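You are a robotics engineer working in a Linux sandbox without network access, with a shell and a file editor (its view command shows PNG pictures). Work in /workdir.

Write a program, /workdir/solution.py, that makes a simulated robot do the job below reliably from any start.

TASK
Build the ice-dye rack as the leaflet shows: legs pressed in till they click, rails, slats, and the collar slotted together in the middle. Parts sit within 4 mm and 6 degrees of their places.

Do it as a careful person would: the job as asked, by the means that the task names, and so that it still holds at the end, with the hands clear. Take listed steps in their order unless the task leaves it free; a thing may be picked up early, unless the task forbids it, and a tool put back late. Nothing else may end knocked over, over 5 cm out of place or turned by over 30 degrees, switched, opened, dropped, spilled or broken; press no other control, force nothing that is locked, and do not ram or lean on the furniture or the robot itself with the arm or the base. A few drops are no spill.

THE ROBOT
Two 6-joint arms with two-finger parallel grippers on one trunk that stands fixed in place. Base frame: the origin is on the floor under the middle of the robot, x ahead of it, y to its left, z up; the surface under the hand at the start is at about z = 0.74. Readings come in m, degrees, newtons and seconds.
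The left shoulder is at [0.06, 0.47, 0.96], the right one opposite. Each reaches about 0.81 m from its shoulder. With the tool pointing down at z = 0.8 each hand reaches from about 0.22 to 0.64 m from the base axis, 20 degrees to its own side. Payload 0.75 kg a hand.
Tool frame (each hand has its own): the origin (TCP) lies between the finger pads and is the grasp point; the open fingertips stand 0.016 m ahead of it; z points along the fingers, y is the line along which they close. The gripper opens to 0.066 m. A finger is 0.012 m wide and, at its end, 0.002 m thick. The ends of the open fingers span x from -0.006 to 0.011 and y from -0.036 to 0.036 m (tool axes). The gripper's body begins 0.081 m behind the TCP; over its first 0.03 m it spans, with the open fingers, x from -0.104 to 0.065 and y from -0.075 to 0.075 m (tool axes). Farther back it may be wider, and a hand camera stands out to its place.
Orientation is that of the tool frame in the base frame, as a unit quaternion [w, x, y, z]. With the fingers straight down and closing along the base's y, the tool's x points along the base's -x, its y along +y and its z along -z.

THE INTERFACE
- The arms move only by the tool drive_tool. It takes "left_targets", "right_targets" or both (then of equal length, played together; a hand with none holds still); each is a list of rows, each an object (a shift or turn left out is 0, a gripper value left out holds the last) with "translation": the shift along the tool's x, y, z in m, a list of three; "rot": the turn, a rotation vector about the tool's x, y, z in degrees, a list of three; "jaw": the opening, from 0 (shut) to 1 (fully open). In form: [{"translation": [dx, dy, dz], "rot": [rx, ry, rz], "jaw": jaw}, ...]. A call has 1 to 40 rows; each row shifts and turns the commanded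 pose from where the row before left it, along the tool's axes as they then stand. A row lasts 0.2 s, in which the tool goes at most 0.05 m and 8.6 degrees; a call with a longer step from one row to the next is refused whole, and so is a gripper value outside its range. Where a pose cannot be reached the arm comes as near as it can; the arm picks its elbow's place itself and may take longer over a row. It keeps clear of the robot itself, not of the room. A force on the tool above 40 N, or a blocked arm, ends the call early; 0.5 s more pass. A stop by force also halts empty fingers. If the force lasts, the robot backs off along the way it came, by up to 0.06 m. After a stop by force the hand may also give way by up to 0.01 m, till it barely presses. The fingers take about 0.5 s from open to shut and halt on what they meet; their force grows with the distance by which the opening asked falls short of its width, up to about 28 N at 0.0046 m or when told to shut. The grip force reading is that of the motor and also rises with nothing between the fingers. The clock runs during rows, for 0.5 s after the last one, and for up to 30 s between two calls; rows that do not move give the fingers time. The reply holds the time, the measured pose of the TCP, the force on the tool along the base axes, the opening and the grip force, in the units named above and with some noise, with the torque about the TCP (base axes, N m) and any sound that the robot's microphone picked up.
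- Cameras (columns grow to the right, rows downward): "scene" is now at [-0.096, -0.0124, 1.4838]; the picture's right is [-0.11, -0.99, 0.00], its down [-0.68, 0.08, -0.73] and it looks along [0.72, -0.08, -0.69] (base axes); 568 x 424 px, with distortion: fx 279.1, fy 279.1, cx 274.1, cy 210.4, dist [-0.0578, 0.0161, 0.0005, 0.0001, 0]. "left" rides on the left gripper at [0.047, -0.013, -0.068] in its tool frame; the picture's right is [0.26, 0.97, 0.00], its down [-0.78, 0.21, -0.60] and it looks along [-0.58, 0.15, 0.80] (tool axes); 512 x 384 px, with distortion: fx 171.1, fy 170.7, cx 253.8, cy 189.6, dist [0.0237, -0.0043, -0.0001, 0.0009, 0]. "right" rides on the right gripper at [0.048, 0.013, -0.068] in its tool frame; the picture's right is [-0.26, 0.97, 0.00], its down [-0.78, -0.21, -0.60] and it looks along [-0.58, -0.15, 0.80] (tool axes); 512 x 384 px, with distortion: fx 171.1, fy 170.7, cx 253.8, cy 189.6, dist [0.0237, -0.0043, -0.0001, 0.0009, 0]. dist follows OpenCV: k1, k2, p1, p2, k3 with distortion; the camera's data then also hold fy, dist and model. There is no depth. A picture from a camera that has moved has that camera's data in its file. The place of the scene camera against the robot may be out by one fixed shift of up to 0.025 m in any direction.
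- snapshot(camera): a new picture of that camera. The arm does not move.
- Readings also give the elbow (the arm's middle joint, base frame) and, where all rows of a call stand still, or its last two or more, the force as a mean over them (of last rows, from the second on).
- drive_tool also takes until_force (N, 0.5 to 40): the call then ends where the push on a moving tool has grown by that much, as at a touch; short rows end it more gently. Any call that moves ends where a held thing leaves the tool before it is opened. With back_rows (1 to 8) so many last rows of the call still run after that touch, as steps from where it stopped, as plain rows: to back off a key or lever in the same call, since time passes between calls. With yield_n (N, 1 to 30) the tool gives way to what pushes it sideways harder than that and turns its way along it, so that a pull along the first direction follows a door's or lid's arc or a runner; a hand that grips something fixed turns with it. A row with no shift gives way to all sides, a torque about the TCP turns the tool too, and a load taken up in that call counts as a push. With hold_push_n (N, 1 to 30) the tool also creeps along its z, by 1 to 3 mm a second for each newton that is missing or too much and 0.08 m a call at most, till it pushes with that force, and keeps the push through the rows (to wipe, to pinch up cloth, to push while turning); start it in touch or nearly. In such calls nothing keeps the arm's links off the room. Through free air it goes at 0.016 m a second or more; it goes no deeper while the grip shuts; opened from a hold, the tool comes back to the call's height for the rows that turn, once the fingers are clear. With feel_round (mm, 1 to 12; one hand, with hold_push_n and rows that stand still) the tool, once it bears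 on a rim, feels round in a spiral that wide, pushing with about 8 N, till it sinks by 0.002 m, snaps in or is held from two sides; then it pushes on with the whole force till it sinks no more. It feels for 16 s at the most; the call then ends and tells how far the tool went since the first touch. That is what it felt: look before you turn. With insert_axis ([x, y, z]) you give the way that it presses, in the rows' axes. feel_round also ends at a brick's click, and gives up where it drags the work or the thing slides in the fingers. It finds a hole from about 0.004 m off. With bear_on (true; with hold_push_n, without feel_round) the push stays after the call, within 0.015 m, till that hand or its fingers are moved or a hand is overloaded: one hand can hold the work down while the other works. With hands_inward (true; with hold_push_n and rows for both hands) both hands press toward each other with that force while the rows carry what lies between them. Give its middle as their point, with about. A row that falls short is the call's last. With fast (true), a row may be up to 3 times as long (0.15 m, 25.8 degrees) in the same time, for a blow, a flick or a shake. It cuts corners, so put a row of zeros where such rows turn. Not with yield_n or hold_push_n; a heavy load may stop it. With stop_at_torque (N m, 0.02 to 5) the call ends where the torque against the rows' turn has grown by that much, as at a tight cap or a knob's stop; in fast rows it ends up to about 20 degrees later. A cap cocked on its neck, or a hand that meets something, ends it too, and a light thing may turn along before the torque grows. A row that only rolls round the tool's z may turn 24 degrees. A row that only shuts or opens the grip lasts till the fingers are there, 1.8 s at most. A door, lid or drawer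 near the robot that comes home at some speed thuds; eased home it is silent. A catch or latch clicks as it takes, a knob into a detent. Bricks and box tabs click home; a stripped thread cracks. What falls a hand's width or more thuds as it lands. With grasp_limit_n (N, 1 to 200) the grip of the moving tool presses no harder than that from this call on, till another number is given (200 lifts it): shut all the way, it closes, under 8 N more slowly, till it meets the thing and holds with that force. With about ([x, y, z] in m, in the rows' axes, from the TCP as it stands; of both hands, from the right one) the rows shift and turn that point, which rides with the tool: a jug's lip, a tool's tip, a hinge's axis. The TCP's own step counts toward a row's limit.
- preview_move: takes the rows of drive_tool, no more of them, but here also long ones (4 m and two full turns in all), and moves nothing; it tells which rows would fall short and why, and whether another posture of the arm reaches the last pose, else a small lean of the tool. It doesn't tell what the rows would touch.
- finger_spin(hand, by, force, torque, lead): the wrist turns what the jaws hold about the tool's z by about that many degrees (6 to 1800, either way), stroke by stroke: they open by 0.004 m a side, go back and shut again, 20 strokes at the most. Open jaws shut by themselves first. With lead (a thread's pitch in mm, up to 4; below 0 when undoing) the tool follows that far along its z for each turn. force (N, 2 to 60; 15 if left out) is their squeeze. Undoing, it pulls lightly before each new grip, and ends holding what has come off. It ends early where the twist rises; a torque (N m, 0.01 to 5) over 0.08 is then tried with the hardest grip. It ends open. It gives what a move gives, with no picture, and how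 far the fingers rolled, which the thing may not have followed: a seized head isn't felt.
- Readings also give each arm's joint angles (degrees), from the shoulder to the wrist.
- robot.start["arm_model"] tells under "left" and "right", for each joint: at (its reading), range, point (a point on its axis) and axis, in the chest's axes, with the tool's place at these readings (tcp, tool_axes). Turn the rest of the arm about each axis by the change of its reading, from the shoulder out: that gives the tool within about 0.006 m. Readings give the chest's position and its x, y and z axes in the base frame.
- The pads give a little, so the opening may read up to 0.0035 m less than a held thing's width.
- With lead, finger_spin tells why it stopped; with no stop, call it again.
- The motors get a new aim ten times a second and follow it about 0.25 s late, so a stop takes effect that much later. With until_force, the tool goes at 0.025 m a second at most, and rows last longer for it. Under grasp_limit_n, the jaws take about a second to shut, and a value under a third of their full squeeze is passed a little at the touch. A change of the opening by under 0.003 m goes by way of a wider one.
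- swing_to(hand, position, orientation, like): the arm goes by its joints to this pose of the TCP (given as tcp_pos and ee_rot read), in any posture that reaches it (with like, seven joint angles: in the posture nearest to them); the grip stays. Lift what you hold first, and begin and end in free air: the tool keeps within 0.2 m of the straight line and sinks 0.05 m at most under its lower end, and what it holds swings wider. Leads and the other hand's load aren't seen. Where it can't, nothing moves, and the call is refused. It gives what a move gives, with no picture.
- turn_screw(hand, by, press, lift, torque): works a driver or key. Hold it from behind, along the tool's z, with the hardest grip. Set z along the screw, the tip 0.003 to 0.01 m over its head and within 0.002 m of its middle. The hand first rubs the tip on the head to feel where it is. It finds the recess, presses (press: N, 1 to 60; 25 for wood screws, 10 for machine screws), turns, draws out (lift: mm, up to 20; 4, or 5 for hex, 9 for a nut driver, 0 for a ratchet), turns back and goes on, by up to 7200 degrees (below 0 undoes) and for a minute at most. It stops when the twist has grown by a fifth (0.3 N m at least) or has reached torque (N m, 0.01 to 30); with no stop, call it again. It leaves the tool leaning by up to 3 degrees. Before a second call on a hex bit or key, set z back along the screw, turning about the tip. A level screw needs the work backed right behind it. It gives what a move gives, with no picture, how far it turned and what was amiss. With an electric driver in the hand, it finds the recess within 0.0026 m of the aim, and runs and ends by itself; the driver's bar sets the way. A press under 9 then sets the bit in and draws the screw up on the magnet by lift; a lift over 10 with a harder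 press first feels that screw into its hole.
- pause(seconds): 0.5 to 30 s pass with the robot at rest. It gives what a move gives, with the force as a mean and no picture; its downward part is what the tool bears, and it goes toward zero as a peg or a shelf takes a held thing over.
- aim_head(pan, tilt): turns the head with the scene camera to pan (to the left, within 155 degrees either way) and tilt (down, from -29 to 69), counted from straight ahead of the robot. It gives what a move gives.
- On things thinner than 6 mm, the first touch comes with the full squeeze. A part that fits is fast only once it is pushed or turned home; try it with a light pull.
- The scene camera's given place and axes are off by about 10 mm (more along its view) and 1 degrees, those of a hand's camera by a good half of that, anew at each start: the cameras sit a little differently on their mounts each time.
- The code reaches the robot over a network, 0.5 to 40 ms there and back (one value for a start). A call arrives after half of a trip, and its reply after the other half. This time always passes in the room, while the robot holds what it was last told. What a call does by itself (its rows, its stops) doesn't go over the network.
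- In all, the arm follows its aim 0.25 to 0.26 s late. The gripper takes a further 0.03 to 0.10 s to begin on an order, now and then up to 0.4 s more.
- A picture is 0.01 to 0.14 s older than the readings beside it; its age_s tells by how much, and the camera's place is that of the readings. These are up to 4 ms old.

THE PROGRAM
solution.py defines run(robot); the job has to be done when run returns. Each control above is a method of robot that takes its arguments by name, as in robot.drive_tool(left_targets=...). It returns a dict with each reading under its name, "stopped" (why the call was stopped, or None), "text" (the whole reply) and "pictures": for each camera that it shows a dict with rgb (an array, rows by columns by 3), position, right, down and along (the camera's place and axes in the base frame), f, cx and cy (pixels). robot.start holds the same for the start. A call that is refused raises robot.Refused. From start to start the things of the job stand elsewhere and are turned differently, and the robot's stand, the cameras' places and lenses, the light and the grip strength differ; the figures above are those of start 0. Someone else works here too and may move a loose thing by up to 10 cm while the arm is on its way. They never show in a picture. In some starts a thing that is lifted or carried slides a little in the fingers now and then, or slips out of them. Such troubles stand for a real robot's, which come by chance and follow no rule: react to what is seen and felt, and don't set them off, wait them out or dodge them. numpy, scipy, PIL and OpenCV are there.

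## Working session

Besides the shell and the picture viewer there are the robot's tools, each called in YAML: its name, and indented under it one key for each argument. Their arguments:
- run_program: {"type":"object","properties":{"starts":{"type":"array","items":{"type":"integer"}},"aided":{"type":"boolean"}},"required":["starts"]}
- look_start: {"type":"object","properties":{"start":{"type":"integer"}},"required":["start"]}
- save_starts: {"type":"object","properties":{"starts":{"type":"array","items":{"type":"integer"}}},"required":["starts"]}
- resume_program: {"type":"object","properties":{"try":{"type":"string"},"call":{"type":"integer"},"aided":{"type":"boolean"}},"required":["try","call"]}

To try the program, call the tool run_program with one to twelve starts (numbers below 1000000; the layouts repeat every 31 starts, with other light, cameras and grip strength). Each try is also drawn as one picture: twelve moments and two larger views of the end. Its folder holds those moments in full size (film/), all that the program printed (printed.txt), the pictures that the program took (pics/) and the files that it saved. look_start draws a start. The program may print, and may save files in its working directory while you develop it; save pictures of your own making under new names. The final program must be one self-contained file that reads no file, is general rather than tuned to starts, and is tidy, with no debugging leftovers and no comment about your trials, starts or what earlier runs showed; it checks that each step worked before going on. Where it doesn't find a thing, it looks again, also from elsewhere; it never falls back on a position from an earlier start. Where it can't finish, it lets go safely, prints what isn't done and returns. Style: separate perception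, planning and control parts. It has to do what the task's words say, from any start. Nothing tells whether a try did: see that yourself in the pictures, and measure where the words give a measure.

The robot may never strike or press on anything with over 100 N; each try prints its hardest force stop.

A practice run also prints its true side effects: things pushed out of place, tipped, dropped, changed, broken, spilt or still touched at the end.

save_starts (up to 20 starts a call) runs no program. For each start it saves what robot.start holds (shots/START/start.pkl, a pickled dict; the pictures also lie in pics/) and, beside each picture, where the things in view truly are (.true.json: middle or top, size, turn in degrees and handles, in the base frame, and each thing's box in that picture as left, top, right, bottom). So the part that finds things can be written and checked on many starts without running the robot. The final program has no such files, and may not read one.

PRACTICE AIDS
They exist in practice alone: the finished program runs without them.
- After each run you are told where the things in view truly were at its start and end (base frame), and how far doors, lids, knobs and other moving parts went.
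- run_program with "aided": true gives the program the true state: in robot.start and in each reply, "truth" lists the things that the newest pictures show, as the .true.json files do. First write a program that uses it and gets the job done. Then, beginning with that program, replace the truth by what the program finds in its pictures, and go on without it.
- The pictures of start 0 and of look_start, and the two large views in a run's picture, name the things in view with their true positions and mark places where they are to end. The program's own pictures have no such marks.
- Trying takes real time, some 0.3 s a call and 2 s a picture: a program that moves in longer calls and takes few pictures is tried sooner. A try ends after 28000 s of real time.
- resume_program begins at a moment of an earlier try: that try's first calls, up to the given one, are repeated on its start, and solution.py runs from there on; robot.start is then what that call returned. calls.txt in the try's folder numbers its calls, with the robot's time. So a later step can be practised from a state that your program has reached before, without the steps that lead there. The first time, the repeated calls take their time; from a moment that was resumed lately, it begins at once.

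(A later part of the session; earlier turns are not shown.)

```bash
cd /workdir && cat src/f_sight.py
```

```text
# ======================================================================================
# Perception, part 3: matching the models to a picture, and finding parts afresh
# ======================================================================================
QUARTER_X, QUARTER_Y = rot(EX * math.pi / 2), rot(EY * math.pi / 2)
RESTING = {
    'leg': [np.eye(3), QUARTER_Y, QUARTER_Y.T],
    'slat': [np.eye(3)],
    'rail': [np.eye(3), QUARTER_X, QUARTER_X.T, QUARTER_X @ QUARTER_X],
    'long wall': [np.eye(3), QUARTER_X, QUARTER_X.T, QUARTER_X @ QUARTER_X],
    'short wall': [np.eye(3), QUARTER_X, QUARTER_X.T, QUARTER_X @ QUARTER_X],
    'pan': [np.eye(3)],
    'board': [np.eye(3)]}
PASS_MARK = {'green': 0.6, 'blue': 0.62, 'orange': 0.62, 'white': 0.55, 'dark': 0.58, 'plain': 0.5, 'grey': 0.4}
FIND_MARK = {'green': (0.7, 0.5), 'blue': (0.7, 0.5), 'orange': (0.68, 0.5), 'white': (0.88, 0.88), 'dark': (0.7, 0.65),
             'plain': (0.58, 0.4), 'grey': (0.45, 0.3)}


class Match:
    """A shape fitted to a picture's edges, starting from the pose T with covariance S."""

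    def __init__(self, view, shape, T, S, blockers=(), covered=True):
        self.view, self.shape, self.covered = view, shape, covered
        self.blockers = view.in_front(shape, T, blockers)
        self.pose, self.score, self.good, self.passable = T, 0.0, False, False
        edges = self._edges(T)
        self.seen, self.size = edges.rim.sum() / max(edges.possible, 1), edges.weight.clip(0, 1)[edges.rim].sum()
        if self.size < 12:
            return
        root, total = square_root(S), np.zeros(6)
        motion = image_motion(view.picture, view.camera, apply(view.inward @ T, edges.local), T[:3, 3])
        blur = math.sqrt(np.mean((np.einsum('ni,nij->nj', edges.normal, motion) @ root) ** 2) * 6)
        if blur > 1.6:
            total = best_overlay([edges], [motion], root, view.rng)
            edges = None
        for reach in (4, 3, 2, 2):
            self.pose = nudged(T, total)
            edges = edges or self._edges(self.pose)
            if edges.count < 10:
                return
            step, moved = self._refine(edges, reach if blur > 0.8 else 2, root, total)
            total, self.edges, edges = total + step, edges, None
            if moved < 0.35:
                break
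        self.pose = nudged(T, total)
        self.surprise = norm(np.linalg.lstsq(root, total, rcond=1e-4)[0])
        self.good = self.score > PASS_MARK[shape.colour] and self.balance > 0.3
        self.passable = self.good or (self.score > 0.75 * PASS_MARK[shape.colour] and self.balance > 0.2 and self.surprise < 3.5)

    def _edges(self, T):
        return Edges(self.view.picture, self.shape, self.view.inward @ T, self.blockers,
                     self.view.cover if self.covered else None)

    def _refine(self, edges, reach, root, total):
        """Robust least squares for a nudge and a swelling of the outline; returns the nudge and its size in pixels."""
        offsets, quality = edges.search(reach)
        arms = edges.local @ self.pose[:3, :3].T
        pull = edges.gradient(apply(self.view.inward @ self.pose, edges.local)) @ self.view.camera[:3, :3].T
        J = np.c_[pull, cross(arms, pull), edges.rim]
        prior = np.zeros((7, 7))
        prior[:6, :6], prior[6, 6] = root @ root.T, 0.2 ** 2
        start, step = np.r_[total, 0], np.zeros(7)
        trust = edges.weight * quality / 0.5 ** 2 / max(1.0, edges.weight.sum() / 150)
        for width in (reach * 0.8, reach * 0.5, 0.8, 0.6):
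            weight = trust / (1 + ((offsets - J @ step) / width) ** 2) ** 2
            information = J.T @ (J * weight[:, None])
            step = np.linalg.solve(np.eye(7) + prior @ information, prior @ (J.T @ (weight * offsets)) - start)
        rest = offsets - J @ step
        gradient = J.T @ (weight * rest) + information[:, 6] * step[6]
        share = information[:6, 6] / (information[6, 6] + 1 / prior[6, 6])
        self.information = information[:6, :6] - np.outer(share, information[6, :6])
        self.pull = gradient[:6] - share * gradient[6]
        hits = (np.abs(rest) < 0.9) * ramp(quality, 0.1, 0.35)
        worth = edges.weight.clip(0, 1) * np.where(edges.rim, 1, 0.3)
        self.score = float(hits @ worth / (worth.sum() + 3))
        ways = edges.normal[edges.rim] * np.sqrt(worth[edges.rim])[:, None]
        met, every = ways.T @ (ways * hits[edges.rim, None]) + 2 * np.eye(2), ways.T @ ways + 2 * np.eye(2)
        self.balance = float(np.linalg.eigvals(np.linalg.solve(every, met)).real.min())
        return step[:6], float(np.abs(J[:, :6] @ step[:6]).max())


class View:
    """One picture, taken by the camera called name, at work on the belief."""

    def __init__(self, belief, name, data):
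        self.belief, self.name, self.picture = belief, name, Picture(data)
        self.rng = np.random.default_rng(int(self.picture.rgb[::40, ::40].sum()))
        self.matches = {}
        self._aim()
        if name in HANDS:
            belief.age(name)
            self._fit_fingers()
        self._mask_robot()

    def _located(self):
        return self.belief.camera(self.name, self.picture.given)

    def _aim(self):
        self.camera = self._located()[0]
        self.inward = inv(self.camera)

    def _expect(self, thing):
        T, J = self.belief.relative(self.belief.locate(thing), self._located())
        return T, J @ self.belief.P @ J.T

    def _fuse(self, thing, T, information, pull, floor):
        """Takes in a measured pose of thing; floor is the covariance that no picture gets below."""
        turn = both(self.camera[:3, :3]).T
        soften = np.linalg.inv(np.eye(6) + information @ floor)

        def predict():
            camera = self._located()
            placed, J = self.belief.relative(self.belief.locate(thing), camera)
            return inv(camera[0]) @ placed, both(camera[0][:3, :3]).T @ J

        self.belief.fuse(predict, self.inward @ T, turn @ soften @ information @ turn.T, turn @ soften @ pull)
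        self._aim()

    def _accept(self, thing, match):
        reach = norm(match.pose[:3, 3] - self.camera[:3, 3])
        floor = spread(2.0, 0.3) if match.shape.colour == 'grey' else spread(0.12 + 0.8 * reach, 0.1)
        self._fuse(thing, match.pose, match.information, match.pull, floor)

    def _fit_fingers(self):
        """The open fingers' outline tells how the camera sits on the hand."""
        self._aim()
        T, S = self._expect(self.name)
        if self.belief.gap[self.name] > 0.025 and np.trace(S[:3, :3]) > (0.25 * MM) ** 2:
            for _ in range(3):
                match = Match(self, make_fingers(round(self.belief.gap[self.name] / MM, 1)), T, S, covered=False)
                if match.good and match.score > 0.7:
                    return self._accept(self.name, match)

    def _mask_robot(self):
        """cover masks what the robot may hide; busy adds the other hand's fingers, which hide things only behind them."""
        belief, picture = self.belief, self.picture
        cover, busy = np.zeros((2, picture.height, picture.width), np.uint8)
        cube = np.array(list(itertools.product((-1, 1), repeat=3)))
        self.hands = []
        for hand in HANDS:
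            tool, gap = belief.pose(hand), round(belief.gap[hand] / MM)
            if hand == self.name:
                for hull in make_fingers(gap).hulls:
                    picture.paint(cover, apply(self.inward @ tool, hull))
                continue
            self.hands.append((make_gripper(gap), tool))
            blur = min(0.02, 1.5 * math.sqrt(np.trace(self._expect(hand)[1][:3, :3]) / 3))
            for hull in make_gripper(gap).hulls:
                picture.paint(busy, apply(self.inward, (apply(tool, hull)[:, None] + cube * blur).reshape(-1, 3)))
            joints = belief.arms[hand].chain(belief.q[hand] + belief.error(hand)[Arm.OFFSETS])[2]
            for a, b in ((joints[1] - EZ * 0.12, joints[1]), joints[1:3], joints[2:4]):
                picture.paint(cover, apply(self.inward, np.vstack([a + cube * (0.035 + blur), b + cube * (0.035 + blur)])))
        self.cover = cv2.dilate(cover, np.ones((7, 7), np.uint8)) > 0
        self.busy = self.cover | (busy > 0)

    def in_front(self, shape, T, others):
        """Those of the others, in the camera's frame, that may hide a part of the shape at T."""
        eye, near = self.camera[:3, 3], []
        reach = norm(T[:3, 3] - eye)
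        for other, placed in others:
            along = np.clip((placed[:3, 3] - eye) @ (T[:3, 3] - eye) / reach ** 2, 0, 1)
            if norm(eye + along * (T[:3, 3] - eye) - placed[:3, 3]) < other.radius + shape.radius:
                near.append((other, self.inward @ placed))
        return near

    def _blockers(self, part):
        belief = self.belief
        return self.hands + [(p.shape, belief.pose(p)) for p in belief.parts
                             if p is not part and p is not belief.board and not p.lost]

    def _near(self, part):
        point = apply(self.inward, self.belief.pose(part)[:3, 3])
        return self.name == 'scene' or (norm(point) < 0.32 + part.shape.radius and point[2] > -part.shape.radius)

    def align(self):
        """While a hand's camera is still far off, lays all known parts onto the picture together."""
        belief = self.belief
        parts = [p for p in belief.parts[1:] if not p.lost and p.parent not in HANDS and self._near(p)]
        for _ in range(2):
            T, S = self._expect(belief.pan)
            sets = [(Edges(self.picture, p.shape, self.inward @ belief.pose(p), cover=self.busy), belief.pose(p)) for p in parts]
            sets = [(edges, placed) for edges, placed in sets if edges.rim.sum() > 12]
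            if not sets:
                return
            motions = [image_motion(self.picture, self.camera, apply(self.inward @ placed, edges.local), T[:3, 3])
                       for edges, placed in sets]
            if np.median((np.concatenate(motions) @ square_root(S)).std(2)) * math.sqrt(6) < 4:
                return
            found = nudged(T, best_overlay([edges for edges, _ in sets], motions, square_root(S), self.rng, 5000))
            self._fuse(belief.pan, found, np.linalg.inv(0.12 * S + spread(1, 0.3)), np.zeros(6), np.zeros((6, 6)))

    def track(self, parts):
        """Refits known parts. One that should show but doesn't is looked for close by, and else counts as lost."""
        belief = self.belief
        for part in parts:
            in_own_shade = part.parent == self.name and part.kind == 'slat'
            if not part.sightings or in_own_shade or not self._near(part):
                continue
            T, S = self._expect(part)
            match = Match(self, part.shape, T, S, self._blockers(part))
            if match.size < 12:
                continue
            fixed = part is belief.board
            if not fixed and (not match.good or match.surprise > 5.5):
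                moved = belief.wander(part)
                wider = Match(self, part.shape, T, S + moved, self._blockers(part))
                if wider.good and wider.score > match.score + 0.12 * match.passable:
                    belief.loosen(part, moved)
                    match = wider
            self.matches[part] = match
            loose = part.parent is None and part.seat is None and len(RESTING[part.kind]) > 1
            if loose and self.name != 'scene' and match.seen > 0.6 and match.score < 0.82:
                other = self._other_posture(part, match)
                if other:
                    self._adopt(part, other)
                    continue
            close = self.name != 'scene' and norm(T[:3, 3] - self.camera[:3, 3]) < 0.2 + part.shape.radius
            if match.good or (match.passable and close and not part.lost):
                self._accept(part, match)
                part.lost = False
                part.sightings += int(match.seen > 0.4)
            elif match.seen > 0.45 and belief.can_vanish(part) and (close or match.score < 0.3):
                part.lost = True
        belief.drop_doubles()

    def detect(self, kind):
        """Looks for the lost parts of a kind anywhere in the picture."""
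        belief, tried = self.belief, []
        while any(part.lost for part in belief.of_kind(kind)):
            best, (evidence, free) = None, self._evidence(kind)
            for centre, yaw in self._seeds(kind, evidence, free, tried):
                tried.append(centre)
                matches = [self._try(kind, T) for T in self._postures(kind, centre, yaw)]
                best = max((m for m in matches if self._credible(m, evidence * free) and self._on_table(kind, m.pose[:3, 3])),
                           key=lambda m: m.rank, default=None)
                if best:
                    break
            if best is None:
                return
            lost = [part for part in belief.of_kind(kind) if part.lost]
            self._adopt(min(lost, key=lambda p: 0.15 if p.local is None else norm(belief.pose(p)[:3, 3] - best.pose[:3, 3])), best)

    def _adopt(self, part, match):
        """Starts a part afresh from a find; only its resting height and level count as known beforehand."""
        if part is self.belief.pan and part.local is not None and match.pose[:3, 0] @ part.local[:3, 0] < 0:
            match.start, match.pose = (T @ flat_pose(0, 0, 0, math.pi) for T in (match.start, match.pose))
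        upright_leg = part.kind == 'leg' and match.start[2, 2] > 0.9
        self.belief.put(part, match.start, match.doubt + spread(np.array([150, 150, 0]), EZ * 20 * (not upright_leg)))
        self._accept(part, match)
        part.lost, part.sightings, part.seat, self.matches[part] = False, 1, None, match

    def _other_posture(self, part, tracked):
        """A fresh fit of the part, resting on any side, if that is clearly better than the tracked fit."""
        T = self.belief.pose(part)
        long_axis = T[:3, 0] if part.kind != 'leg' else T[:3, 2] if abs(T[2, 2]) < 0.7 else T[:3, 3] - self.camera[:3, 3]
        postures = self._postures(part.kind, T[:3, 3], math.atan2(long_axis[1], long_axis[0]))
        matches = [self._try(part.kind, other, part) for other in postures]
        best = max((m for m in matches if m.good and m.seen > 0.6), key=lambda m: m.rank, default=None)
        if best and best.score > FIND_MARK[part.shape.colour][0] and best.rank > self._rank(tracked) + 0.04:
            return best

    def _rank(self, match):
        """A fit's score, with favour for upright postures where the picture is coarse or shows the part edge-on."""
        eye = inv(match.pose)[:3, :] @ self.camera[:, 3]
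        coarse, edge_on = norm(eye) / self.picture.focal[0] / MM, ramp(abs(unit(eye)[1]), 0.35, 0.15)
        favour = (0.02 + 0.04 * coarse) * (match.pose[2, 2] > 0.9) - (0.03 + 0.25 * edge_on) * (match.pose[2, 2] < -0.9)
        return match.score + favour + 0.1 * math.log(min(match.size + 1, 60))

    def _try(self, kind, T, part=None):
        heading = rot(EZ * yaw_of(T))
        if kind in ('board', 'pan'):
            doubt = spread(np.array([10, 10, 0.3]), np.array([0.03, 0.03, 2.5]))
        elif kind == 'leg' and T[2, 2] > 0.9:
            doubt = spread(np.array([7, 7, 5]), np.array([0.7, 0.7, 0.1]))
        elif kind == 'leg':
            doubt = spread(np.array([4, 7, 8]), np.array([12, 5, 0.1]), T[:3, :3])
        else:
            doubt = spread(np.array([10, 7, 5]), np.array([4, 2.5, 4]), heading)
        J = lever(T[:3, 3] - self.camera[:3, 3]) @ self._located()[1]
        match = Match(self, SHAPES[kind], T, doubt + J @ self.belief.P @ J.T, self._blockers(part))
        match.start, match.doubt, match.rank = T, doubt, self._rank(match)
        return match

    def _credible(self, match, evidence):
        """Whether a new find is clear, has the right colour inside, and leaves room for what is known already."""
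        score, balance = FIND_MARK[match.shape.colour]
        if not match.good or match.seen < 0.6 or match.score < score or match.balance < balance:
            return False
        edges = match.edges
        inside = sample(evidence, (edges.uv - 1.4 * edges.normal)[edges.rim]).mean()
        if match.shape.colour == 'dark':
            axis = apply(self.inward @ match.pose, np.linspace(-0.026, 0.016, 9)[:, None] * EZ)
            inside = min(inside - 0.05, sample(evidence, self.picture.project(axis)).mean() + 0.05)
        return (match.shape.colour == 'plain' or inside > 0.55) and not any(
            coincide(p.shape, match.pose, self.belief.pose(p)) for p in self.belief.parts if not p.lost and p.shape is match.shape)

    def _on_table(self, kind, points):
        """Whether points lie where a part of that kind can be: on the table, and not behind the leaflet."""
        if self.belief.board.lost:
            return np.ones(np.shape(points)[:-1], bool)
        x, y, _ = np.moveaxis(apply(inv(self.belief.pose(self.belief.board)), points), -1, 0)
        if kind == 'pan':
            return (np.abs(x) < 0.12) & (np.abs(y) < 0.3)
        return (x > -0.196) & (x < np.where(np.abs(y) < 0.21, 0.205, 0.3)) & (y > -0.58) & (y < 0.53)

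    def _postures(self, kind, centre, yaw):
        """The ways in which a part may rest where the line of sight through centre meets its support."""
        eye, belief = self.camera[:3, 3], self.belief
        supports = [BOARD_TOP if kind in ('board', 'pan') else BOARD_TOP - 2 * MM]
        for part in belief.parts:
            if part.seat is not None and not part.lost and part.kind in ('rail', 'slat', 'long wall'):
                top = belief.pose(part)[2, 3] + part.shape.half[2]
                spot = eye + (centre - eye) * (top + 0.01 - eye[2]) / (centre[2] - eye[2])
                if norm(spot[:2] - belief.pose(belief.pan)[:2, 3]) < 0.15 and min(abs(top - z) for z in supports) > 0.01:
                    supports.append(top)
        for support, R in itertools.product(supports, RESTING[kind]):
            height = support + np.abs(R[2]) @ SHAPES[kind].half * (kind != 'board')
            yield pose(eye + (centre - eye) * (height - eye[2]) / (centre[2] - eye[2]), rot(EZ * yaw) @ R)

    def _board_level(self):
        """The board's brightness, or that of the whole picture if little of the board shows."""
        picture, board = self.picture, self.belief.board
        mask = np.zeros(self.busy.shape, np.uint8)
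        if not board.lost:
            picture.paint(mask, apply(self.inward @ self.belief.pose(board), board.shape.hulls[0]))
        levels = picture.level[(mask > 0) & (picture.neutral > 0.5) & ~self.busy]
        return np.median(levels if len(levels) > 1000 else picture.level[~self.cover])

    def _evidence(self, kind):
        """For each pixel, how much it looks like a part of that kind, and whether it is still unaccounted for."""
        picture, belief, colour = self.picture, self.belief, SHAPES[kind].colour
        taken = self.busy.astype(np.uint8)
        size = 2 * round(picture.focal[0] * 0.016 / max(0.06, self.camera[2, 3] - BOARD_TOP)) + 3
        if colour in picture.maps:
            evidence = picture.maps[colour]
        elif colour == 'plain':
            evidence = ramp(picture.level - self._board_level(), 0.02, 0.2) * picture.neutral
        elif colour == 'dark':
            hat = cv2.morphologyEx(picture.level, cv2.MORPH_BLACKHAT, np.ones((size, size), np.uint8))
            evidence = ramp(hat, 0.25, 0.6) * ramp(self._board_level() - picture.level, 0.45, 0.8)
            evidence *= 1 - np.max([picture.maps[tint] for tint in ('blue', 'green', 'orange')], 0)
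        else:
            hat = cv2.morphologyEx(picture.level, cv2.MORPH_TOPHAT, np.ones((size, size), np.uint8))
            ground = cv2.medianBlur((picture.level * 45).clip(0, 255).astype(np.uint8), min(4 * size + 1, 99)) / 45
            evidence = ramp(np.minimum(hat, picture.level - ground), 0.04, 0.18) * picture.neutral
        for part in belief.parts:
            if not part.lost and (part.kind == kind or (part.kind, kind) == ('pan', 'slat')):
                for hull in part.shape.hulls[:-1] if part is belief.pan else part.shape.hulls:
                    picture.paint(taken, apply(self.inward @ belief.pose(part), hull))
        return evidence.astype(np.float32), cv2.dilate(taken, np.ones((3, 3), np.uint8)) == 0

    def _seeds(self, kind, evidence, free, tried):
        """Places and headings at which a view from above shows a bar of the part's size, best first."""
        large = kind in ('board', 'pan')
        cell, level = (0.005 if large else 0.003), (BOARD_TOP if kind == 'board' else BOARD_TOP + 0.013)
        xs, ys = np.arange(0.15, 0.85, cell), np.arange(-0.75, 0.75, cell)
        grid = np.stack(np.broadcast_arrays(xs[None], ys[:, None], level), -1)
        points = apply(self.inward, grid)
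        uv = self.picture.project(points)
        valid = self.picture.inside(uv) & (points[..., 2] > 0.03) & (sample(free.astype(np.float32), uv) > 0.5)
        if self.name != 'scene':
            valid &= np.linalg.norm(points, axis=2) < (0.6 if large else 0.42)
        top, valid = sample(evidence, uv) * valid, valid.astype(np.float32)
        best, heading = np.zeros(top.shape, np.float32), np.zeros(top.shape)
        for yaw in np.arange(-12, 13, 3) * DEG if kind == 'board' else np.arange(0, 180, 15 if kind == 'leg' else 5) * DEG:
            kernels = bar_kernels(kind, round(yaw, 4), cell)
            inner, outer = (cv2.filter2D(top, -1, k, borderType=cv2.BORDER_CONSTANT) for k in kernels)
            if large:
                shown = [cv2.filter2D(valid, -1, k, borderType=cv2.BORDER_CONSTANT) for k in kernels]
                response = (inner / (shown[0] + 1e-3) - outer / (shown[1] + 1e-3)) * shown[0] * (np.minimum(*shown) > 0.4)
            else:
                step = np.round(np.array([math.sin(yaw), math.cos(yaw)]) * 2 * SHAPES[kind].half.max() / cell).astype(int)
                runs_on = np.maximum(np.roll(inner, step, (0, 1)), np.roll(inner, -step, (0, 1)))
                response = inner - 0.7 * outer - 0.4 * runs_on * (kind == 'leg')
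            heading[response > best] = yaw
            best = np.maximum(best, response)
        best *= self._on_table(kind, grid)
        for centre in tried:
            best[np.linalg.norm(grid - centre, axis=2) < 0.012] = 0
        for _ in range(9):
            index = np.unravel_index(best.argmax(), best.shape)
            if best[index] < (0.03 if large else 0.16):
                return
            yield grid[index], heading[index]
            offset = (grid - grid[index]) @ rot(EZ * heading[index])
            best[(np.abs(offset[..., 0]) < 0.6 * SHAPES[kind].half.max()) & (np.abs(offset[..., 1]) < 0.016)] = 0


@functools.lru_cache(maxsize=None)
def bar_kernels(kind, yaw, cell):
    """Averaging kernels for the inside of a part seen from above and for a band around it."""
    length, width, band = {'board': (170, 410, 20), 'pan': (135, 100, 15), 'leg': (26, 8, 10), 'slat': (90, 6, 10)}.get(
        kind, (SHAPES[kind].half[0] / MM, 12, 0))
    steps = np.arange(-1.0, 1.001, 1 / math.ceil(math.hypot(length + 20, width + 20) * MM / cell))
    x, y = np.meshgrid(*[steps * (len(steps) // 2) * cell / MM] * 2)
    along, across = np.abs(x * math.cos(yaw) + y * math.sin(yaw)), np.abs(y * math.cos(yaw) - x * math.sin(yaw))
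    outside = np.maximum(along - length, across - width)
    inner = ramp(outside, 1.5, -1.5) * (outside > -max(20, 2 * band))
    outer = (outside > 3) & (along < length + max(band, 12) + 3) & (across < width + band + 3 * (band > 0))
    return [(k / k.sum()).astype(np.float32) for k in (inner, outer)]


class Eyes:
    """Takes pictures and works them into the belief."""

    def __init__(self, robot, belief):
        self.robot, self.belief = robot, belief

    def shoot(self, camera):
        return self.robot.snapshot(camera=camera)['pictures'][camera]

    def study(self, camera, data, parts, search=()):
        view = View(self.belief, camera, data)
        if camera in HANDS:
            view.align()
        view.track(parts)
        for kind in search:
            view.detect(kind)
        return view

    def sweep(self, camera, search=()):
        """Refits all that is known, and looks for parts of the kinds named."""
        return self.study(camera, self.shoot(camera), self.belief.parts, search)

    def look(self, hand, *first):
        """A close look: the parts named, then the pan and the nearest others."""
        belief, here = self.belief, self.belief.pose(hand)[:3, 3]
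        others = [p for p in belief.things() if not p.lost and p not in first and p is not belief.pan]
        others.sort(key=lambda p: p.shape.clearance(apply(inv(belief.pose(p)), [here]))[0])
        return self.study(hand, self.shoot(hand), list(first) + [belief.pan] * (belief.pan not in first) + others[:5])
```

```bash
cd /workdir && cat src/a_geom.py src/c_kin.py
```

```text
"""Builds the ice-dye rack: legs into the pan, rails, slats, and the slotted collar.

Sections: geometry and part models, arm kinematics, perception, planning, control, the job.
Lengths are in metres, angles in radians, poses are 4x4 matrices.
"""
import collections
import contextlib
import copy
import functools
import itertools
import math
import re

import cv2
import numpy as np
from scipy.spatial import ConvexHull
from scipy.spatial.transform import Rotation

cv2.setNumThreads(1)

# ======================================================================================
# Geometry
# ======================================================================================
MM = 0.001
DEG = math.pi / 180
EX, EY, EZ = np.eye(3)


def unit(v):
    v = np.asarray(v, float)
    return v / (np.linalg.norm(v, axis=-1, keepdims=True) + 1e-12)


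def norm(v):
    return float(np.linalg.norm(v))


def cross(a, b):
    a, b = np.asarray(a), np.asarray(b)
    return np.stack([a[..., 1] * b[..., 2] - a[..., 2] * b[..., 1],
                     a[..., 2] * b[..., 0] - a[..., 0] * b[..., 2],
                     a[..., 0] * b[..., 1] - a[..., 1] * b[..., 0]], -1)


def skew(v):
    return np.array([[0, -v[2], v[1]], [v[2], 0, -v[0]], [-v[1], v[0], 0.0]])


def rot(vector):
    """Rotation matrix of a rotation vector."""
    return cv2.Rodrigues(np.array(vector, float))[0]


def rotvec(R):
    return Rotation.from_matrix(R).as_rotvec()


def turn_between(a, b):
    """The smallest rotation that takes direction a to direction b."""
    axis = cross(a, b)
    return rot(unit(axis) * math.atan2(norm(axis), float(np.dot(a, b))))


def angle_between(a, b):
    return math.atan2(norm(cross(a, b)), float(np.dot(a, b)))


def wrap(angle):
    return (angle + math.pi) % (2 * math.pi) - math.pi


def pose(p=(0, 0, 0), R=None):
    T = np.eye(4)
    T[:3, 3] = p
    if R is not None:
        T[:3, :3] = R
    return T


def flat_pose(x, y, z, yaw):
    return pose((x, y, z), rot(EZ * yaw))


def inv(T):
    return pose(-T[:3, :3].T @ T[:3, 3], T[:3, :3].T)


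def apply(T, points):
    return np.asarray(points) @ T[:3, :3].T + T[:3, 3]


def shifted(T, d):
    return pose(T[:3, 3] + d, T[:3, :3])


def nudged(T, d):
    """T shifted by d[:3] and turned about its own origin by d[3:], both in the parent's axes."""
    return pose(T[:3, 3] + d[:3], rot(d[3:]) @ T[:3, :3])


def difference(A, B):
    """The nudge that takes pose B to pose A."""
    return np.r_[A[:3, 3] - B[:3, 3], rotvec(A[:3, :3] @ B[:3, :3].T)]


def blend(A, B, share):
    return nudged(A, difference(B, A) * share)


def lever(offset):
    """Turns a nudge about one point into the same motion about a point that lies offset from it."""
    M = np.eye(6)
    M[:3, 3:] = -skew(offset)
    return M


def both(R):
    """Rotates the shift and the turn of a nudge."""
    return np.kron(np.eye(2), R)


def spread(shift, turn, R=None):
    """A nudge's covariance from standard deviations in mm and degrees along the axes R."""
    C = np.diag(np.r_[np.ones(3) * shift * MM, np.ones(3) * turn * DEG] ** 2)
    return C if R is None else both(R) @ C @ both(R).T


def yaw_of(T):
    return math.atan2(T[1, 0], T[0, 0])


# ======================================================================================
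# Arm kinematics
# ======================================================================================
HANDS = ('left', 'right')
OTHER = {'left': 'right', 'right': 'left'}
TOOL_DOWN = np.diag([-1.0, 1.0, -1.0])


class Arm:
    """One arm: waist, shoulder, elbow, forearm roll, wrist pitch, wrist roll.

    The true tool pose differs from the one read by an error vector: joint offsets, sag of the three
    pitch joints per N m, link lengths, a nudge of the base, a local remainder, and the camera's mount.
    """
    UPPER_LEAN = 11.23 * DEG
    PITCHES = [1, 2, 4]
    OFFSETS, SAG, LINKS, BASE, SLACK, MOUNT = (slice(a, b) for a, b in ((0, 6), (6, 9), (9, 12), (12, 18), (18, 24), (24, 30)))
    DOUBT = np.r_[np.full(6, 2.0 * DEG), np.array([0.1, 0.3, 0.4]) * DEG, np.full(3, 1.5 * MM),
                  np.full(3, 4.5 * MM), np.full(3, 0.3 * DEG), np.full(3, 0.45 * MM), np.full(3, 0.12 * DEG),
                  np.array([4.5, 4.5, 6.0]) * MM, np.full(3, 0.4 * DEG)]

    def __init__(self, start, hand):
        model = start['arm_model'][hand]
        points = np.array(model['point'])
        self.shoulder = np.array(start['chest position']) + points[1] @ np.array(start['chest axes'])
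        self.links = np.linalg.norm(np.diff([points[1], points[3], points[5], model['tcp']], axis=0), axis=1)
        self.limits = np.array(model['range'])[[0, 1, 3, 4, 5, 6]] * DEG
        self.mount = inv(read_pose(start, hand)) @ camera_pose(start['pictures'][hand])

    def chain(self, q, longer=0.0):
        """The tool pose, and each joint's axis and a point on it."""
        upper, fore, hand = self.links + longer
        R1 = rot(EZ * q[0])
        side = R1[:, 1]
        elbow = self.shoulder + upper * (rot(side * (q[1] + self.UPPER_LEAN)) @ EZ)
        R3 = rot(side * (q[1] + q[2])) @ R1
        wrist = elbow + fore * R3[:, 2]
        R4 = R3 @ rot(EZ * q[3])
        R5 = R4 @ rot(EY * q[4])
        tool = pose(wrist + hand * R5[:, 2], R5 @ rot(EZ * q[5]))
        axes = np.array([EZ, side, side, R3[:, 2], R4[:, 1], R5[:, 2]])
        return tool, axes, np.array([self.shoulder, self.shoulder, elbow, wrist, wrist, wrist])

    def forward(self, q):
        return self.chain(q)[0]

    def inverse(self, T, longer=0.0, straightest=1.0):
        """Joint angles with the elbow up and the wrist bent one way, for a pose or a stack of poses."""
        upper, fore, hand = self.links + longer
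        w = T[..., :3, 3] - hand * T[..., :3, 2] - self.shoulder
        waist = np.arctan2(w[..., 1], w[..., 0])
        bend = np.arccos((((w * w).sum(-1) - upper ** 2 - fore ** 2) / (2 * upper * fore)).clip(-1, straightest))
        lean = (np.arctan2(np.hypot(w[..., 0], w[..., 1]), w[..., 2])
                - np.arctan2(fore * np.sin(bend), upper + fore * np.cos(bend)))
        c, s, cp, sp = np.cos(waist), np.sin(waist), np.cos(lean + bend), np.sin(lean + bend)
        rows = np.stack([np.stack(row, -1) for row in ((c * cp, s * cp, -sp), (-s, c, 0 * c), (c * sp, s * sp, cp))], -2)
        M = rows @ T[..., :3, :3]
        return np.stack([waist, lean - self.UPPER_LEAN, bend + self.UPPER_LEAN, np.arctan2(M[..., 1, 2], M[..., 0, 2]),
                         np.arccos(M[..., 2, 2].clip(-1, 1)), np.arctan2(M[..., 2, 1], -M[..., 2, 0])], -1)

    def raised(self, q, angle):
        """The arm swung up at the shoulder; once the upper arm stands upright, at the elbow."""
        share = np.clip(q[1] + self.UPPER_LEAN - 4 * DEG, 0, angle)
        return q - np.array([0, share, angle - share, 0, 0, 0])

    def load(self, q):
        """Roughly the torques that the arm's weight puts on the three pitch joints."""
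        tool, axes, points = self.chain(q)
        masses = ((0.8, (points[1] + points[2]) / 2, 1), (0.7, (points[2] + points[3]) / 2, 2),
                  (0.9, points[3] + 0.09 * tool[:3, 2], 4))
        return np.array([sum(-9.8 * mass * cross(axes[j], centre - points[j])[2] for mass, centre, last in masses if last >= j)
                         for j in self.PITCHES])

    def true_pose(self, q, error):
        """Where the tool is when the joints read q, and how that depends on the error vector."""
        load = self.load(q)
        angles = q + error[self.OFFSETS]
        angles[self.PITCHES] += error[self.SAG] * load
        tool, axes, points = self.chain(angles, error[self.LINKS])
        J = np.zeros((6, len(error)))
        J[:, self.OFFSETS] = np.vstack([cross(axes, tool[:3, 3] - points).T, axes.T])
        J[:, self.SAG] = J[:, self.PITCHES] * load
        J[:3, self.LINKS] = np.array([unit(points[2] - points[1]), axes[3], axes[5]]).T
        J[:, self.BASE] = lever(tool[:3, 3] - self.shoulder)
        J[:, self.SLACK] = np.eye(6)
        return nudged(self._base(error) @ tool, error[self.SLACK]), J

    def reading_for(self, T, error):
        """The joint readings at which the tool is truly at T."""
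        q = self.rough_reading(nudged(T, -error[self.SLACK]), error)
        q[self.PITCHES] -= error[self.SAG] * self.load(q)
        return q

    def rough_reading(self, T, error):
        """As reading_for, for a stack of poses, leaving out the smallest terms. The elbow stays a little bent."""
        straightest = math.cos(10 * DEG + error[self.OFFSETS][2])
        return self.inverse(inv(self._base(error)) @ T, error[self.LINKS], straightest) - error[self.OFFSETS]

    def _base(self, error):
        return nudged(pose(self.shoulder), error[self.BASE]) @ pose(-self.shoulder)


def read_pose(reading, hand):
    w, x, y, z = reading[hand + '_ee_rot']
    return pose(reading[hand + '_tcp_pos'], Rotation.from_quat([x, y, z, w]).as_matrix())


def camera_pose(data):
    return pose(data['position'], Rotation.from_matrix(np.array([data['right'], data['down'], data['along']]).T).as_matrix())
```

```bash
cd /workdir && cat src/b_shapes.py; cat tmp/p1.py; cat tmp/sum.sh tmp/seg.sh
```

```text
# ======================================================================================
# Part models: sharp edges to find in pictures, convex solids for hiding and for collisions
# ======================================================================================
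class Shape:
    """A part in its own frame: origin in the middle of its box, x along it, z up as built."""
    SPACING, GLANCING = 1.5 * MM, 0.25

    def __init__(self, colour, size, grain=4.0):
        self.colour, self.grain = colour, grain * MM
        self.half = np.array(size) * MM / 2
        self.samples, self.tubes, self.hulls = [], [], []

    def line(self, a, b, n1, n2, w1, w2, convex=True, weight=1.0):
        """An edge between faces with normals n1, n2, which extend from it by the vectors w1, w2."""
        a, b = np.array(a) * MM, np.array(b) * MM
        count = max(1, round(norm(b - a) / self.SPACING))
        for share in (np.arange(count) + 0.5) / count:
            self.samples.append(np.r_[a + (b - a) * share, (b - a) / count, n1, n2,
                                      np.array(w1) * MM, np.array(w2) * MM, convex, weight])

    def circle(self, centre, radius, face1, face2, convex=True, weight=1.0):
        """A round edge about z; each face is (radial and axial normal, radial and axial extent)."""
        count = max(16, round(2 * math.pi * radius * MM / self.SPACING * 1.5))
        for angle in np.arange(count) * 2 * math.pi / count:
            out = np.array([math.cos(angle), math.sin(angle), 0])
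            n1, w1, n2, w2 = [out * r + EZ * z for r, z in np.reshape(face1 + face2, (4, 2))]
            self.samples.append(np.r_[(np.array(centre) + out * radius) * MM,
                                      cross(EZ, out) * 2 * math.pi * radius * MM / count,
                                      unit(n1), unit(n2), w1 * MM, w2 * MM, convex, weight])

    def prism(self, profile, width):
        """The edges of a counter-clockwise (x, z) profile drawn out along y."""
        points = np.array([(x, 0, z) for x, z in profile], float)
        sides = np.roll(points, -1, 0) - points
        normals = unit(cross(EY, sides))
        for i, (a, side, n) in enumerate(zip(points, sides, normals)):
            for y in (EY, -EY):
                self.line(a + y * width / 2, a + side + y * width / 2, y, n, -n * 9, -y * width)
            self.line(a - EY * width / 2, a + EY * width / 2, normals[i - 1], n, -sides[i - 1], side,
                      convex=side @ normals[i - 1] < 0)

    def solid(self, vertices):
        self.hulls.append(np.array(list(vertices), float) * MM)

    def slab(self, profile, width):
        self.solid((x, y, z) for x, z in profile for y in (-width / 2, width / 2))

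    def box(self, low, high):
        self.solid(itertools.product(*zip(low, high)))

    def tube(self, x, y, z0, r0, z1, r1):
        self.tubes.append(np.array([x, y, z0, r0, z1, r1]) * MM)
        self.solid((x + r * math.cos(a), y + r * math.sin(a), z)
                   for z, r in ((z0, r0), (z1, r1)) for a in np.arange(10) * math.pi / 5)

    def finish(self):
        table = np.array(self.samples).reshape(-1, 20)
        self.point, self.along, self.n1, self.n2, self.w1, self.w2 = np.split(table[:, :18], 6, axis=1)
        self.convex, self.weight = table[:, 18] > 0, table[:, 19]
        planes, wire = [], []
        for vertices in self.hulls:
            hull = ConvexHull(vertices)
            planes.append(np.unique(hull.equations.round(5), axis=0))
            for i, j in itertools.combinations(hull.vertices, 2):
                a, b = vertices[i], vertices[j]
                on_both = (np.abs(planes[-1] @ np.c_[[a, b], [1, 1]].T) < 2e-5).all(1)
                if on_both.sum() >= 2:
                    wire.append(np.linspace(a, b, 2 + int(norm(b - a) / self.grain)))
        most = max(len(p) for p in planes)
        self.planes = np.array([np.vstack([p] + [p[:1]] * (most - len(p))) for p in planes])
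        wire = np.vstack(wire)
        self.wire = wire[np.unique(np.round(wire / (0.4 * self.grain)), axis=0, return_index=True)[1]]
        self.low, self.high = wire.min(0), wire.max(0)
        self.corners = np.array(list(itertools.product(*zip(self.low, self.high))))
        self.radius = float(np.linalg.norm(wire, axis=1).max())
        return self

    def clearance(self, points):
        """Roughly the distance of points (own frame) from the part; negative inside."""
        return (self.planes[..., :3] @ points.T + self.planes[..., 3:]).max(1).min(0)

    def hides(self, eye, points, grow=-0.4 * MM):
        """Which points (own frame) the part covers when seen from eye."""
        start = (self.planes[..., :3] @ eye + self.planes[..., 3] - grow)[..., None]
        rate = self.planes[..., :3] @ (points - eye).T
        t = -start / np.where(np.abs(rate) < 1e-9, 1e-9, rate)
        enter = np.maximum(np.where(rate < 0, t, 0).max(1), 0)
        return (enter < np.where(rate >= 0, t, 1).min(1).clip(None, 1)).any(0)

    def outline(self, eye):
        """Edge samples that face the eye: point, step along, step inward, is-silhouette, weight, face extents.

        The pale parts show by their shading alone: there inward means toward the brighter, upturned face.
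        The glossy coloured ones lose their colour on faces seen at a glancing angle, so those count as turned away.
        """
        sight, glancing = unit(eye - self.point), self.GLANCING * (self.colour in ('green', 'blue', 'orange'))
        front1, front2 = (sight * self.n1).sum(1) > glancing, (sight * self.n2).sum(1) > glancing
        keep = np.where(self.convex, front1 | front2, front1 & front2)
        near = np.where(front1[:, None], self.w1, self.w2)
        far = np.where(front1[:, None], self.w2, self.w1)
        inward = np.where((front1 != front2)[:, None], -(self.n1 + self.n2), near)
        rim, shaded = front1 != front2, self.colour in ('white', 'plain')
        if shaded:
            inward, rim = inward * np.where(np.where(front1, self.n1[:, 2], self.n2[:, 2]) > 0.5, 1, -1)[:, None], keep
        rows = [np.c_[self.point, self.along, unit(inward), rim, self.weight, near, far][keep]]
        for x, y, z0, r0, z1, r1 in self.tubes:
            offset = eye[:2] - (x, y)
            slope = (r1 - r0) / (z1 - z0)
            cosine = (r0 + slope * (eye[2] - z0)) / max(norm(offset), 1e-6)
            if abs(cosine) > 0.9:
                continue
            count = max(2, round((z1 - z0) / self.SPACING))
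            share = ((np.arange(count) + 0.5) / count)[:, None]
            for side in (-1, 1):
                angle = math.atan2(offset[1], offset[0]) + side * math.acos(cosine)
                out = np.array([math.cos(angle), math.sin(angle), 0])
                a, b = np.array([x, y, z0]) + out * r0, np.array([x, y, z1]) + out * r1
                rest = np.r_[(b - a) / count, out if shaded else -out, 1, 1, -out * 2 * r0, -out * 2 * r0]
                rows.append(np.c_[a + (b - a) * share, np.tile(rest, (count, 1))])
        return np.vstack(rows)


def distance(a, A, b, B, beyond=0.02):
    """Roughly the gap between shapes a and b at poses A and B, up to beyond; negative if they overlap."""
    gap = beyond
    if norm(A[:3, 3] - B[:3, 3]) < a.radius + b.radius + beyond:
        for one, other, T in ((a, b, inv(B) @ A), (b, a, inv(A) @ B)):
            points = apply(T, one.wire)
            points = points[((points > other.low - beyond) & (points < other.high + beyond)).all(1)]
            if len(points):
                gap = min(gap, float(other.clearance(points).min()))
    return gap


def coincide(shape, A, B):
    """Whether two parts of one shape would have to pass through each other."""
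    core = np.linspace(-0.8, 0.8, 17)[:, None] * shape.half * (shape.half == shape.half.max())
    return shape.clearance(apply(inv(A) @ B, core)).min() < 0.3 * shape.half.min()


def tooth(x0, x1, z0, z1, chamfer=2.1):
    """A chamfered tooth's profile from its right foot to its left foot."""
    return [(x1, z0), (x1, z1 - chamfer), (x1 - chamfer, z1), (x0 + chamfer, z1), (x0, z1 - chamfer), (x0, z0)]


def make_rail():
    shape = Shape('green', (236, 18, 22))
    floor, pitch, notch = 3.0, 36.0, 6.4
    spans = [(2 * pitch + notch, 2 * pitch + notch + 13.8)] + [(k * pitch + notch, (k + 1) * pitch - notch) for k in (1, 0)]
    spans += [(-b, -a) for a, b in reversed(spans)]
    teeth = [tooth(a, b, floor, 11) for a, b in spans]
    shape.prism([(-118, -11), (118, -11), (118, floor)] + sum(teeth, []) + [(-118, floor)], 18)
    shape.box((-118, -9, -11), (118, 9, floor))
    for profile in teeth:
        shape.slab([(x, z - 2 * (z == floor)) for x, z in profile], 18)
    for x in (-105, 105):
        shape.circle((x, 0, floor), 4.7, (0, 1, 4, 0), (-1, 0, 0, -14))
        shape.circle((x, 0, -11), 4.7, (0, -1, 4, 0), (-1, 0, 0, 14))
    return shape.finish()


def make_wall(colour, length, slot_at, up):
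    """A collar wall whose two slots open upward (up = 1) or downward (up = -1)."""
    shape = Shape(colour, (length, 10, 40))
    end, floor, slot = length / 2, -0.3, 5.65
    spans = [(slot_at + slot, end), (slot - slot_at, slot_at - slot), (-end, -slot_at - slot)]
    teeth = [tooth(a, b, floor, 20) for a, b in spans]
    shape.prism([(x * up, z * up) for x, z in [(-end, -20), (end, -20)] + sum(teeth, [])[1:-1]], 10)
    shape.slab([(x, z * up) for x in (-end, end) for z in (-20, floor)], 10)
    for profile in teeth:
        shape.slab([(x, (z - 2 * (z == floor)) * up) for x, z in profile], 10)
    return shape.finish()


def make_slat():
    shape = Shape('white', (180, 12, 12))
    for out, reach, run, span in rectangle_sides(89.8, 5.8):
        middle = out * reach + EZ * 6
        shape.line(middle - run * span, middle + run * span, EZ, out, -out * 12, -EZ * 12)
    shape.box((-90, -6, -6), (90, 6, 6))
    return shape.finish()


def make_leg():
    shape = Shape('dark', (18, 18, 65))
    low, shoulder, top = -32.5, 20.2, 32.5
    radius, foot, bevel, peg, tip, taper = 9.0, 7.0, 2.1, 3.9, 3.0, 1.8
    shape.tube(0, 0, low, foot, low + bevel, radius)
    shape.tube(0, 0, low + bevel, radius, shoulder, radius)
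    shape.tube(0, 0, shoulder, peg, top - taper, peg)
    shape.tube(0, 0, top - taper, peg, top, tip)
    foot_cone, tip_cone = (bevel, foot - radius), (taper, peg - tip)
    shape.circle((0, 0, low), foot, (0, -1, -foot, 0), foot_cone + (radius - foot, bevel))
    shape.circle((0, 0, low + bevel), radius, (1, 0, 0, 40), foot_cone + (foot - radius, -bevel))
    shape.circle((0, 0, shoulder), radius, (0, 1, peg - radius, 0), (1, 0, 0, -40))
    shape.circle((0, 0, top - taper), peg, (1, 0, 0, -10), tip_cone + (tip - peg, taper))
    shape.circle((0, 0, top), tip, (0, 1, -2 * tip, 0), tip_cone + (peg - tip, -taper))
    return shape.finish()


def make_pan():
    shape = Shape('plain', (270, 200, 24), grain=5.0)
    top, floor, rim, wall, corner, outer, inner = 10.4, -9.0, 12.0, 2.4, 16.0, 13.4, 9.3
    for x, y in itertools.product((-105, 105), (-68, 68)):
        shape.tube(x, y, floor, outer, top, outer)
        shape.circle((x, y, top), outer, (0, 1, inner - outer, 0), (1, 0, 0, floor - top))
        shape.circle((x, y, top), inner, (0, 1, outer - inner, 0), (-1, 0, 0, floor - top))
    for out, reach, run, span in rectangle_sides(134.7, 99.8):
        a, b = out * reach - run * (span - corner), out * reach + run * (span - corner)
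        drop = EZ * (-12 - rim)
        shape.line(a + EZ * rim, b + EZ * rim, EZ, out, -out * wall, drop, weight=0.3)
        shape.line(a + EZ * rim - out * wall, b + EZ * rim - out * wall, EZ, -out, out * wall, drop, weight=0.3)
        shape.box(a - run * corner * 0.7 - EZ * 12, b + run * corner * 0.7 - out * wall + EZ * rim)
    shape.box((-131, -96, -12), (131, 96, floor))
    return shape.finish()


def rectangle_sides(hx, hy):
    return (EX, hx, EY, hy), (-EX, hx, EY, hy), (EY, hy, EX, hx), (-EY, hy, EX, hx)


def make_board():
    """The work board; z = 0 is its top."""
    shape = Shape('grey', (340, 820, 18), grain=8.0)
    for out, reach, run, span in rectangle_sides(170, 410):
        a, b = out * reach - run * span, out * reach + run * span
        shape.line(a, b, EZ, out, -out * 50, -EZ * 9, weight=0.2)
        shape.line(a - EZ * 9, b - EZ * 9, -EZ, out, -out * 50, EZ * 9, weight=0.2)
    shape.box((-170, -410, -9), (170, 410, 0))
    return shape.finish()


def make_fittings():
    """The leg rings and the slat rests, in the board's frame."""
    shape = Shape('grey', (340, 820, 12), grain=8.0)
    for x, y in itertools.product((30, 105), (-185, -245)):
        shape.box((x - 12, y - 12, 0), (x + 12, y + 12, 6))
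    for x in (2, 117):
        shape.box((x - 3, 165, 0), (x + 3, 385, 6))
    return shape.finish()


def make_leaflet():
    """The leaflet and its stand, in the board's frame."""
    shape = Shape('white', (140, 426, 280), grain=12.0)
    shape.slab([(192, -9), (330, -9), (330, 270), (317, 270)], 426)
    return shape.finish()


FINGER = np.array([[(-0.4, 0, 16), (9.8, 0, 16), (9.5, 2.1, 16), (0, 2.1, 16)],
                   [(-17.2, 4.6, -30), (18.1, 4.9, -30), (18.6, 22.1, -30), (-17, 22.1, -30)]])


@functools.lru_cache(maxsize=None)
def make_fingers(gap):
    """The two fingers in the tool's frame at an opening in mm, as the hand's own camera sees them."""
    shape = Shape('dark', (40, 60, 100))
    for side in (1, -1):
        def placed(points):
            return (np.array(points, float) + EY * gap / 2) * (1, side, 1)

        tip, root = placed(FINGER)
        normals = [unit(cross(root[i] - tip[i], root[(i + 1) % 4] - tip[i])) for i in range(4)]
        normals = [n * np.sign(n @ (root[i] - root.mean(0))) for i, n in enumerate(normals)]
        for i in range(4):
            shape.line(tip[i], root[i], normals[i - 1], normals[i], EZ * 0, EZ * 0, weight=1.0 * (i < 3))
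            shape.line(tip[i], tip[(i + 1) % 4], EZ, normals[i], EZ * 0, EZ * 0)
        shape.solid(np.vstack([tip, root]))
        shape.solid(np.vstack([root, placed([(x, y, z) for x, z in ((-23, -51), (-23, -75), (13, -62)) for y in (6, 40)])]))
        shape.solid(placed([(23 + 8 * math.cos(a), y, 8 * math.sin(a) - 51.5)
                            for a in np.arange(10) * math.pi / 5 for y in (7.8, 23.6)]))
    return shape.finish()


@functools.lru_cache(maxsize=None)
def make_gripper(gap):
    """The whole hand in the tool's frame at an opening in mm, for keeping it clear of things."""
    shape = Shape('dark', (170, 150, 250), grain=6.0)
    for side in (1, -1):
        knuckle = [(x, y, z) for x in (-25, 27) for y in (5, 31) for z in (-40, -82)]
        shape.solid((np.vstack([FINGER.reshape(-1, 3), (-6, 0, 16), (-6, 2, 16)]) + EY * gap / 2) * (1, side, 1))
        shape.solid((np.vstack([FINGER[1], knuckle]) + EY * gap / 2) * (1, side, 1))
    shape.box((-36, -75, -135), (36, 75, -81))
    shape.slab([(-30, -81), (-65, -81), (-106, -105), (-106, -150), (-30, -150)], 84)
    shape.box((30, -28, -110), (66, 28, -62))
    shape.box((-38, -42, -240), (38, 42, -135))
    return shape.finish()


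SHAPES = {'board': make_board(), 'pan': make_pan(), 'leg': make_leg(), 'rail': make_rail(), 'slat': make_slat(),
          'long wall': make_wall('blue', 180, 66, 1), 'short wall': make_wall('orange', 136, 46, -1)}
FITTINGS, LEAFLET = make_fittings(), make_leaflet()
COUNTS = {'board': 1, 'pan': 1, 'rail': 2, 'long wall': 2, 'short wall': 2, 'slat': 5, 'leg': 4}
SPARES = {'leg': 2, 'slat': 2, 'long wall': 1, 'short wall': 1}
TABLE, BOARD_TOP, PAN_FLOOR = 0.740, 0.749, -0.009
# offline planner run on true layouts
exec(open('/workdir/tmp/off.py').read())
np.set_printoptions(precision=0,suppress=True)
def truth_belief(s):
    start=pickle.load(open(f'/workdir/shots/{s}/start.pkl','rb')); b=Belief(start)
    rows=open('/workdir/tmp/table.txt').read().split('== start ')[s+1].split('\n')[1:]
    import re
    slats=[]
    for r in rows:
        m=re.match(r'\s+(.*?)\s+\[(.*?)\] yaw\s+(\S+) tilt\s+(\S+)',r)
        if not m or m[1] not in KIND: continue
        kind=KIND[m[1]]; c=np.array(eval(m[2])); yaw=float(m[3])*DEG; tilt=float(m[4])
        R=rot(EZ*(yaw+(kind=='slat' or (kind=='leg' and tilt>45))*math.pi/2))
        if kind=='leg' and tilt>45: R=R@QUARTER_Y
        elif tilt>45 and kind!='slat': R=R@QUARTER_X
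        p=next(p for p in b.of_kind(kind) if p.lost); b.put(p,pose(c,R),np.zeros((6,6))); p.lost=False; p.sightings=3
        if kind=='slat' and abs(abs(yaw/DEG)-90)<0.6: slats.append(c)
    xs=[round(c[0]-0.057,3) for c in slats]; bx=min((0.45,0.5,0.55),key=lambda v:-sum(abs(x-v)<0.0015 for x in xs))
    ys=[c[1] for c in slats if abs(c[0]-0.057-bx)<0.0015]
    by=max((-0.135,-0.085,-0.035,0.015,0.065),key=lambda v:sum(any(abs(y-v-0.19-0.045*k)<0.0015 for k in range(5)) for y in ys))
    b.put(b.board,pose((bx,by,BOARD_TOP)),np.zeros((6,6))); b.board.lost=False
    return b
def lean(w): G=w.grasp.T; return math.degrees(math.asin(np.clip(cross(w.grasp.approach,G[:3,2])@G[:3,1],-1,1)))
def show(p,k): return '%s%s%s%.1f'%(k[:2]+('~' if p.pick.grasp.start is not p.pick.grasp.T else '^' if len(p.pick.grasp.slacks)==1 else ''),p.pick.hand[0],'>H' if p.taker else '>R' if p.seat.base is None else ':',p.cost)
if __name__=='__main__' and sys.argv[0].endswith('p1.py'):
  for s in map(int,sys.argv[1:]):
    b=truth_belief(s); pl=Planner(b); seats=leaflet_seats(b.pan); t=time.time(); out=[]
    T=pl.pan_place(seats); now=b.pose(b.pan); block=pl.in_the_way(T) if T is not now else []
    out.append('board%s pan%s move%s'%(b.pose(b.board)[:2,3]*1000,now[:2,3]*1000,(T-now)[:2,3]*1000)); t1=time.time()-t
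    for p in block:
        keep=[np.vstack([apply(X,b.pan.shape.corners) for X in (now,T)])]
        plan=pl.aside(p,pl.spots(p,b.pose(p)),b.pose(p)[:2,3],keep)
        if plan.pick: out.append('A'+show(plan,p.kind)); b.shift(p,plan.seat.T)
        else: out.append('A-FAIL-'+p.kind)
    if T is not now:
        plan=pl.direct(b.pan,pl.spots(b.pan,now),Seat('pan',T)); out.append('drag%.1f'%plan.cost); b.shift(b.pan,T)
    for step in range(2,7):
        open_=[x for x in seats if x.step==step]
        for _ in range(12):
            if not open_: break
            loose=b.loose(open_[0].kind)
            if not loose: out.append('NOPART'); break
            mid=np.mean([b.pose(p)[:3,3] for p in loose],0)
            seat=max(open_,key=lambda x:norm(pl.goal(x)[:3,3]-mid))
            plan=pl.choose(loose,seat); p=plan.part; src={p:pl.spots(p) for p in loose}
            if not plan.pick: out.append('FAIL-%s%s'%(seat.kind,[(b.pose(p)[:2,3]*1000,[np.isfinite(x.bounds).sum() for x in src[p]]) for p in loose])); open_.remove(seat); continue
            out.append(show(plan,p.kind)); b.shift(p,pl.goal(plan.seat))
            if plan.seat is seat: p.seat=seat; open_.remove(seat)
    print(s,' '.join(out),'| %.0f+%.0fs'%(t1,time.time()-t-t1),flush=True)
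#!/bin/bash
# short log of a run: sum.sh RUN [from_t] [to_t]
awk -v a=${2:-0} -v b=${3:-99999} '$1>=a && $1<=b' /workdir/runs/$1/debug.txt | grep -E "> move|DESC|ACCEPT|STOPPED|take = False|> (search|rethink|confirm|review|put_down|hand_over|drag_pan|recover|unclick|let_go)|'pop'|CAP" | sed -E 's/\[site[^]]*\]//g; s/ lean / /g; s/ open [0-9]+ c[0-9.]+\]//g; s/^ *([0-9]+)\.[0-9] +[0-9]+ +/\1 /; s/> move plan/MOVE/; s/DESCENDED/D/' | cut -c1-110
#!/bin/bash
awk -v a=$2 -v b=$3 '$1>=a && $1<=b' /workdir/runs/$1/debug.txt | sed -E 's/^ *([0-9.]+) +[0-9]+ +/\1 /; s/ +/ /g; s/\[ /[/g' | cut -c1-${4:-130}
```

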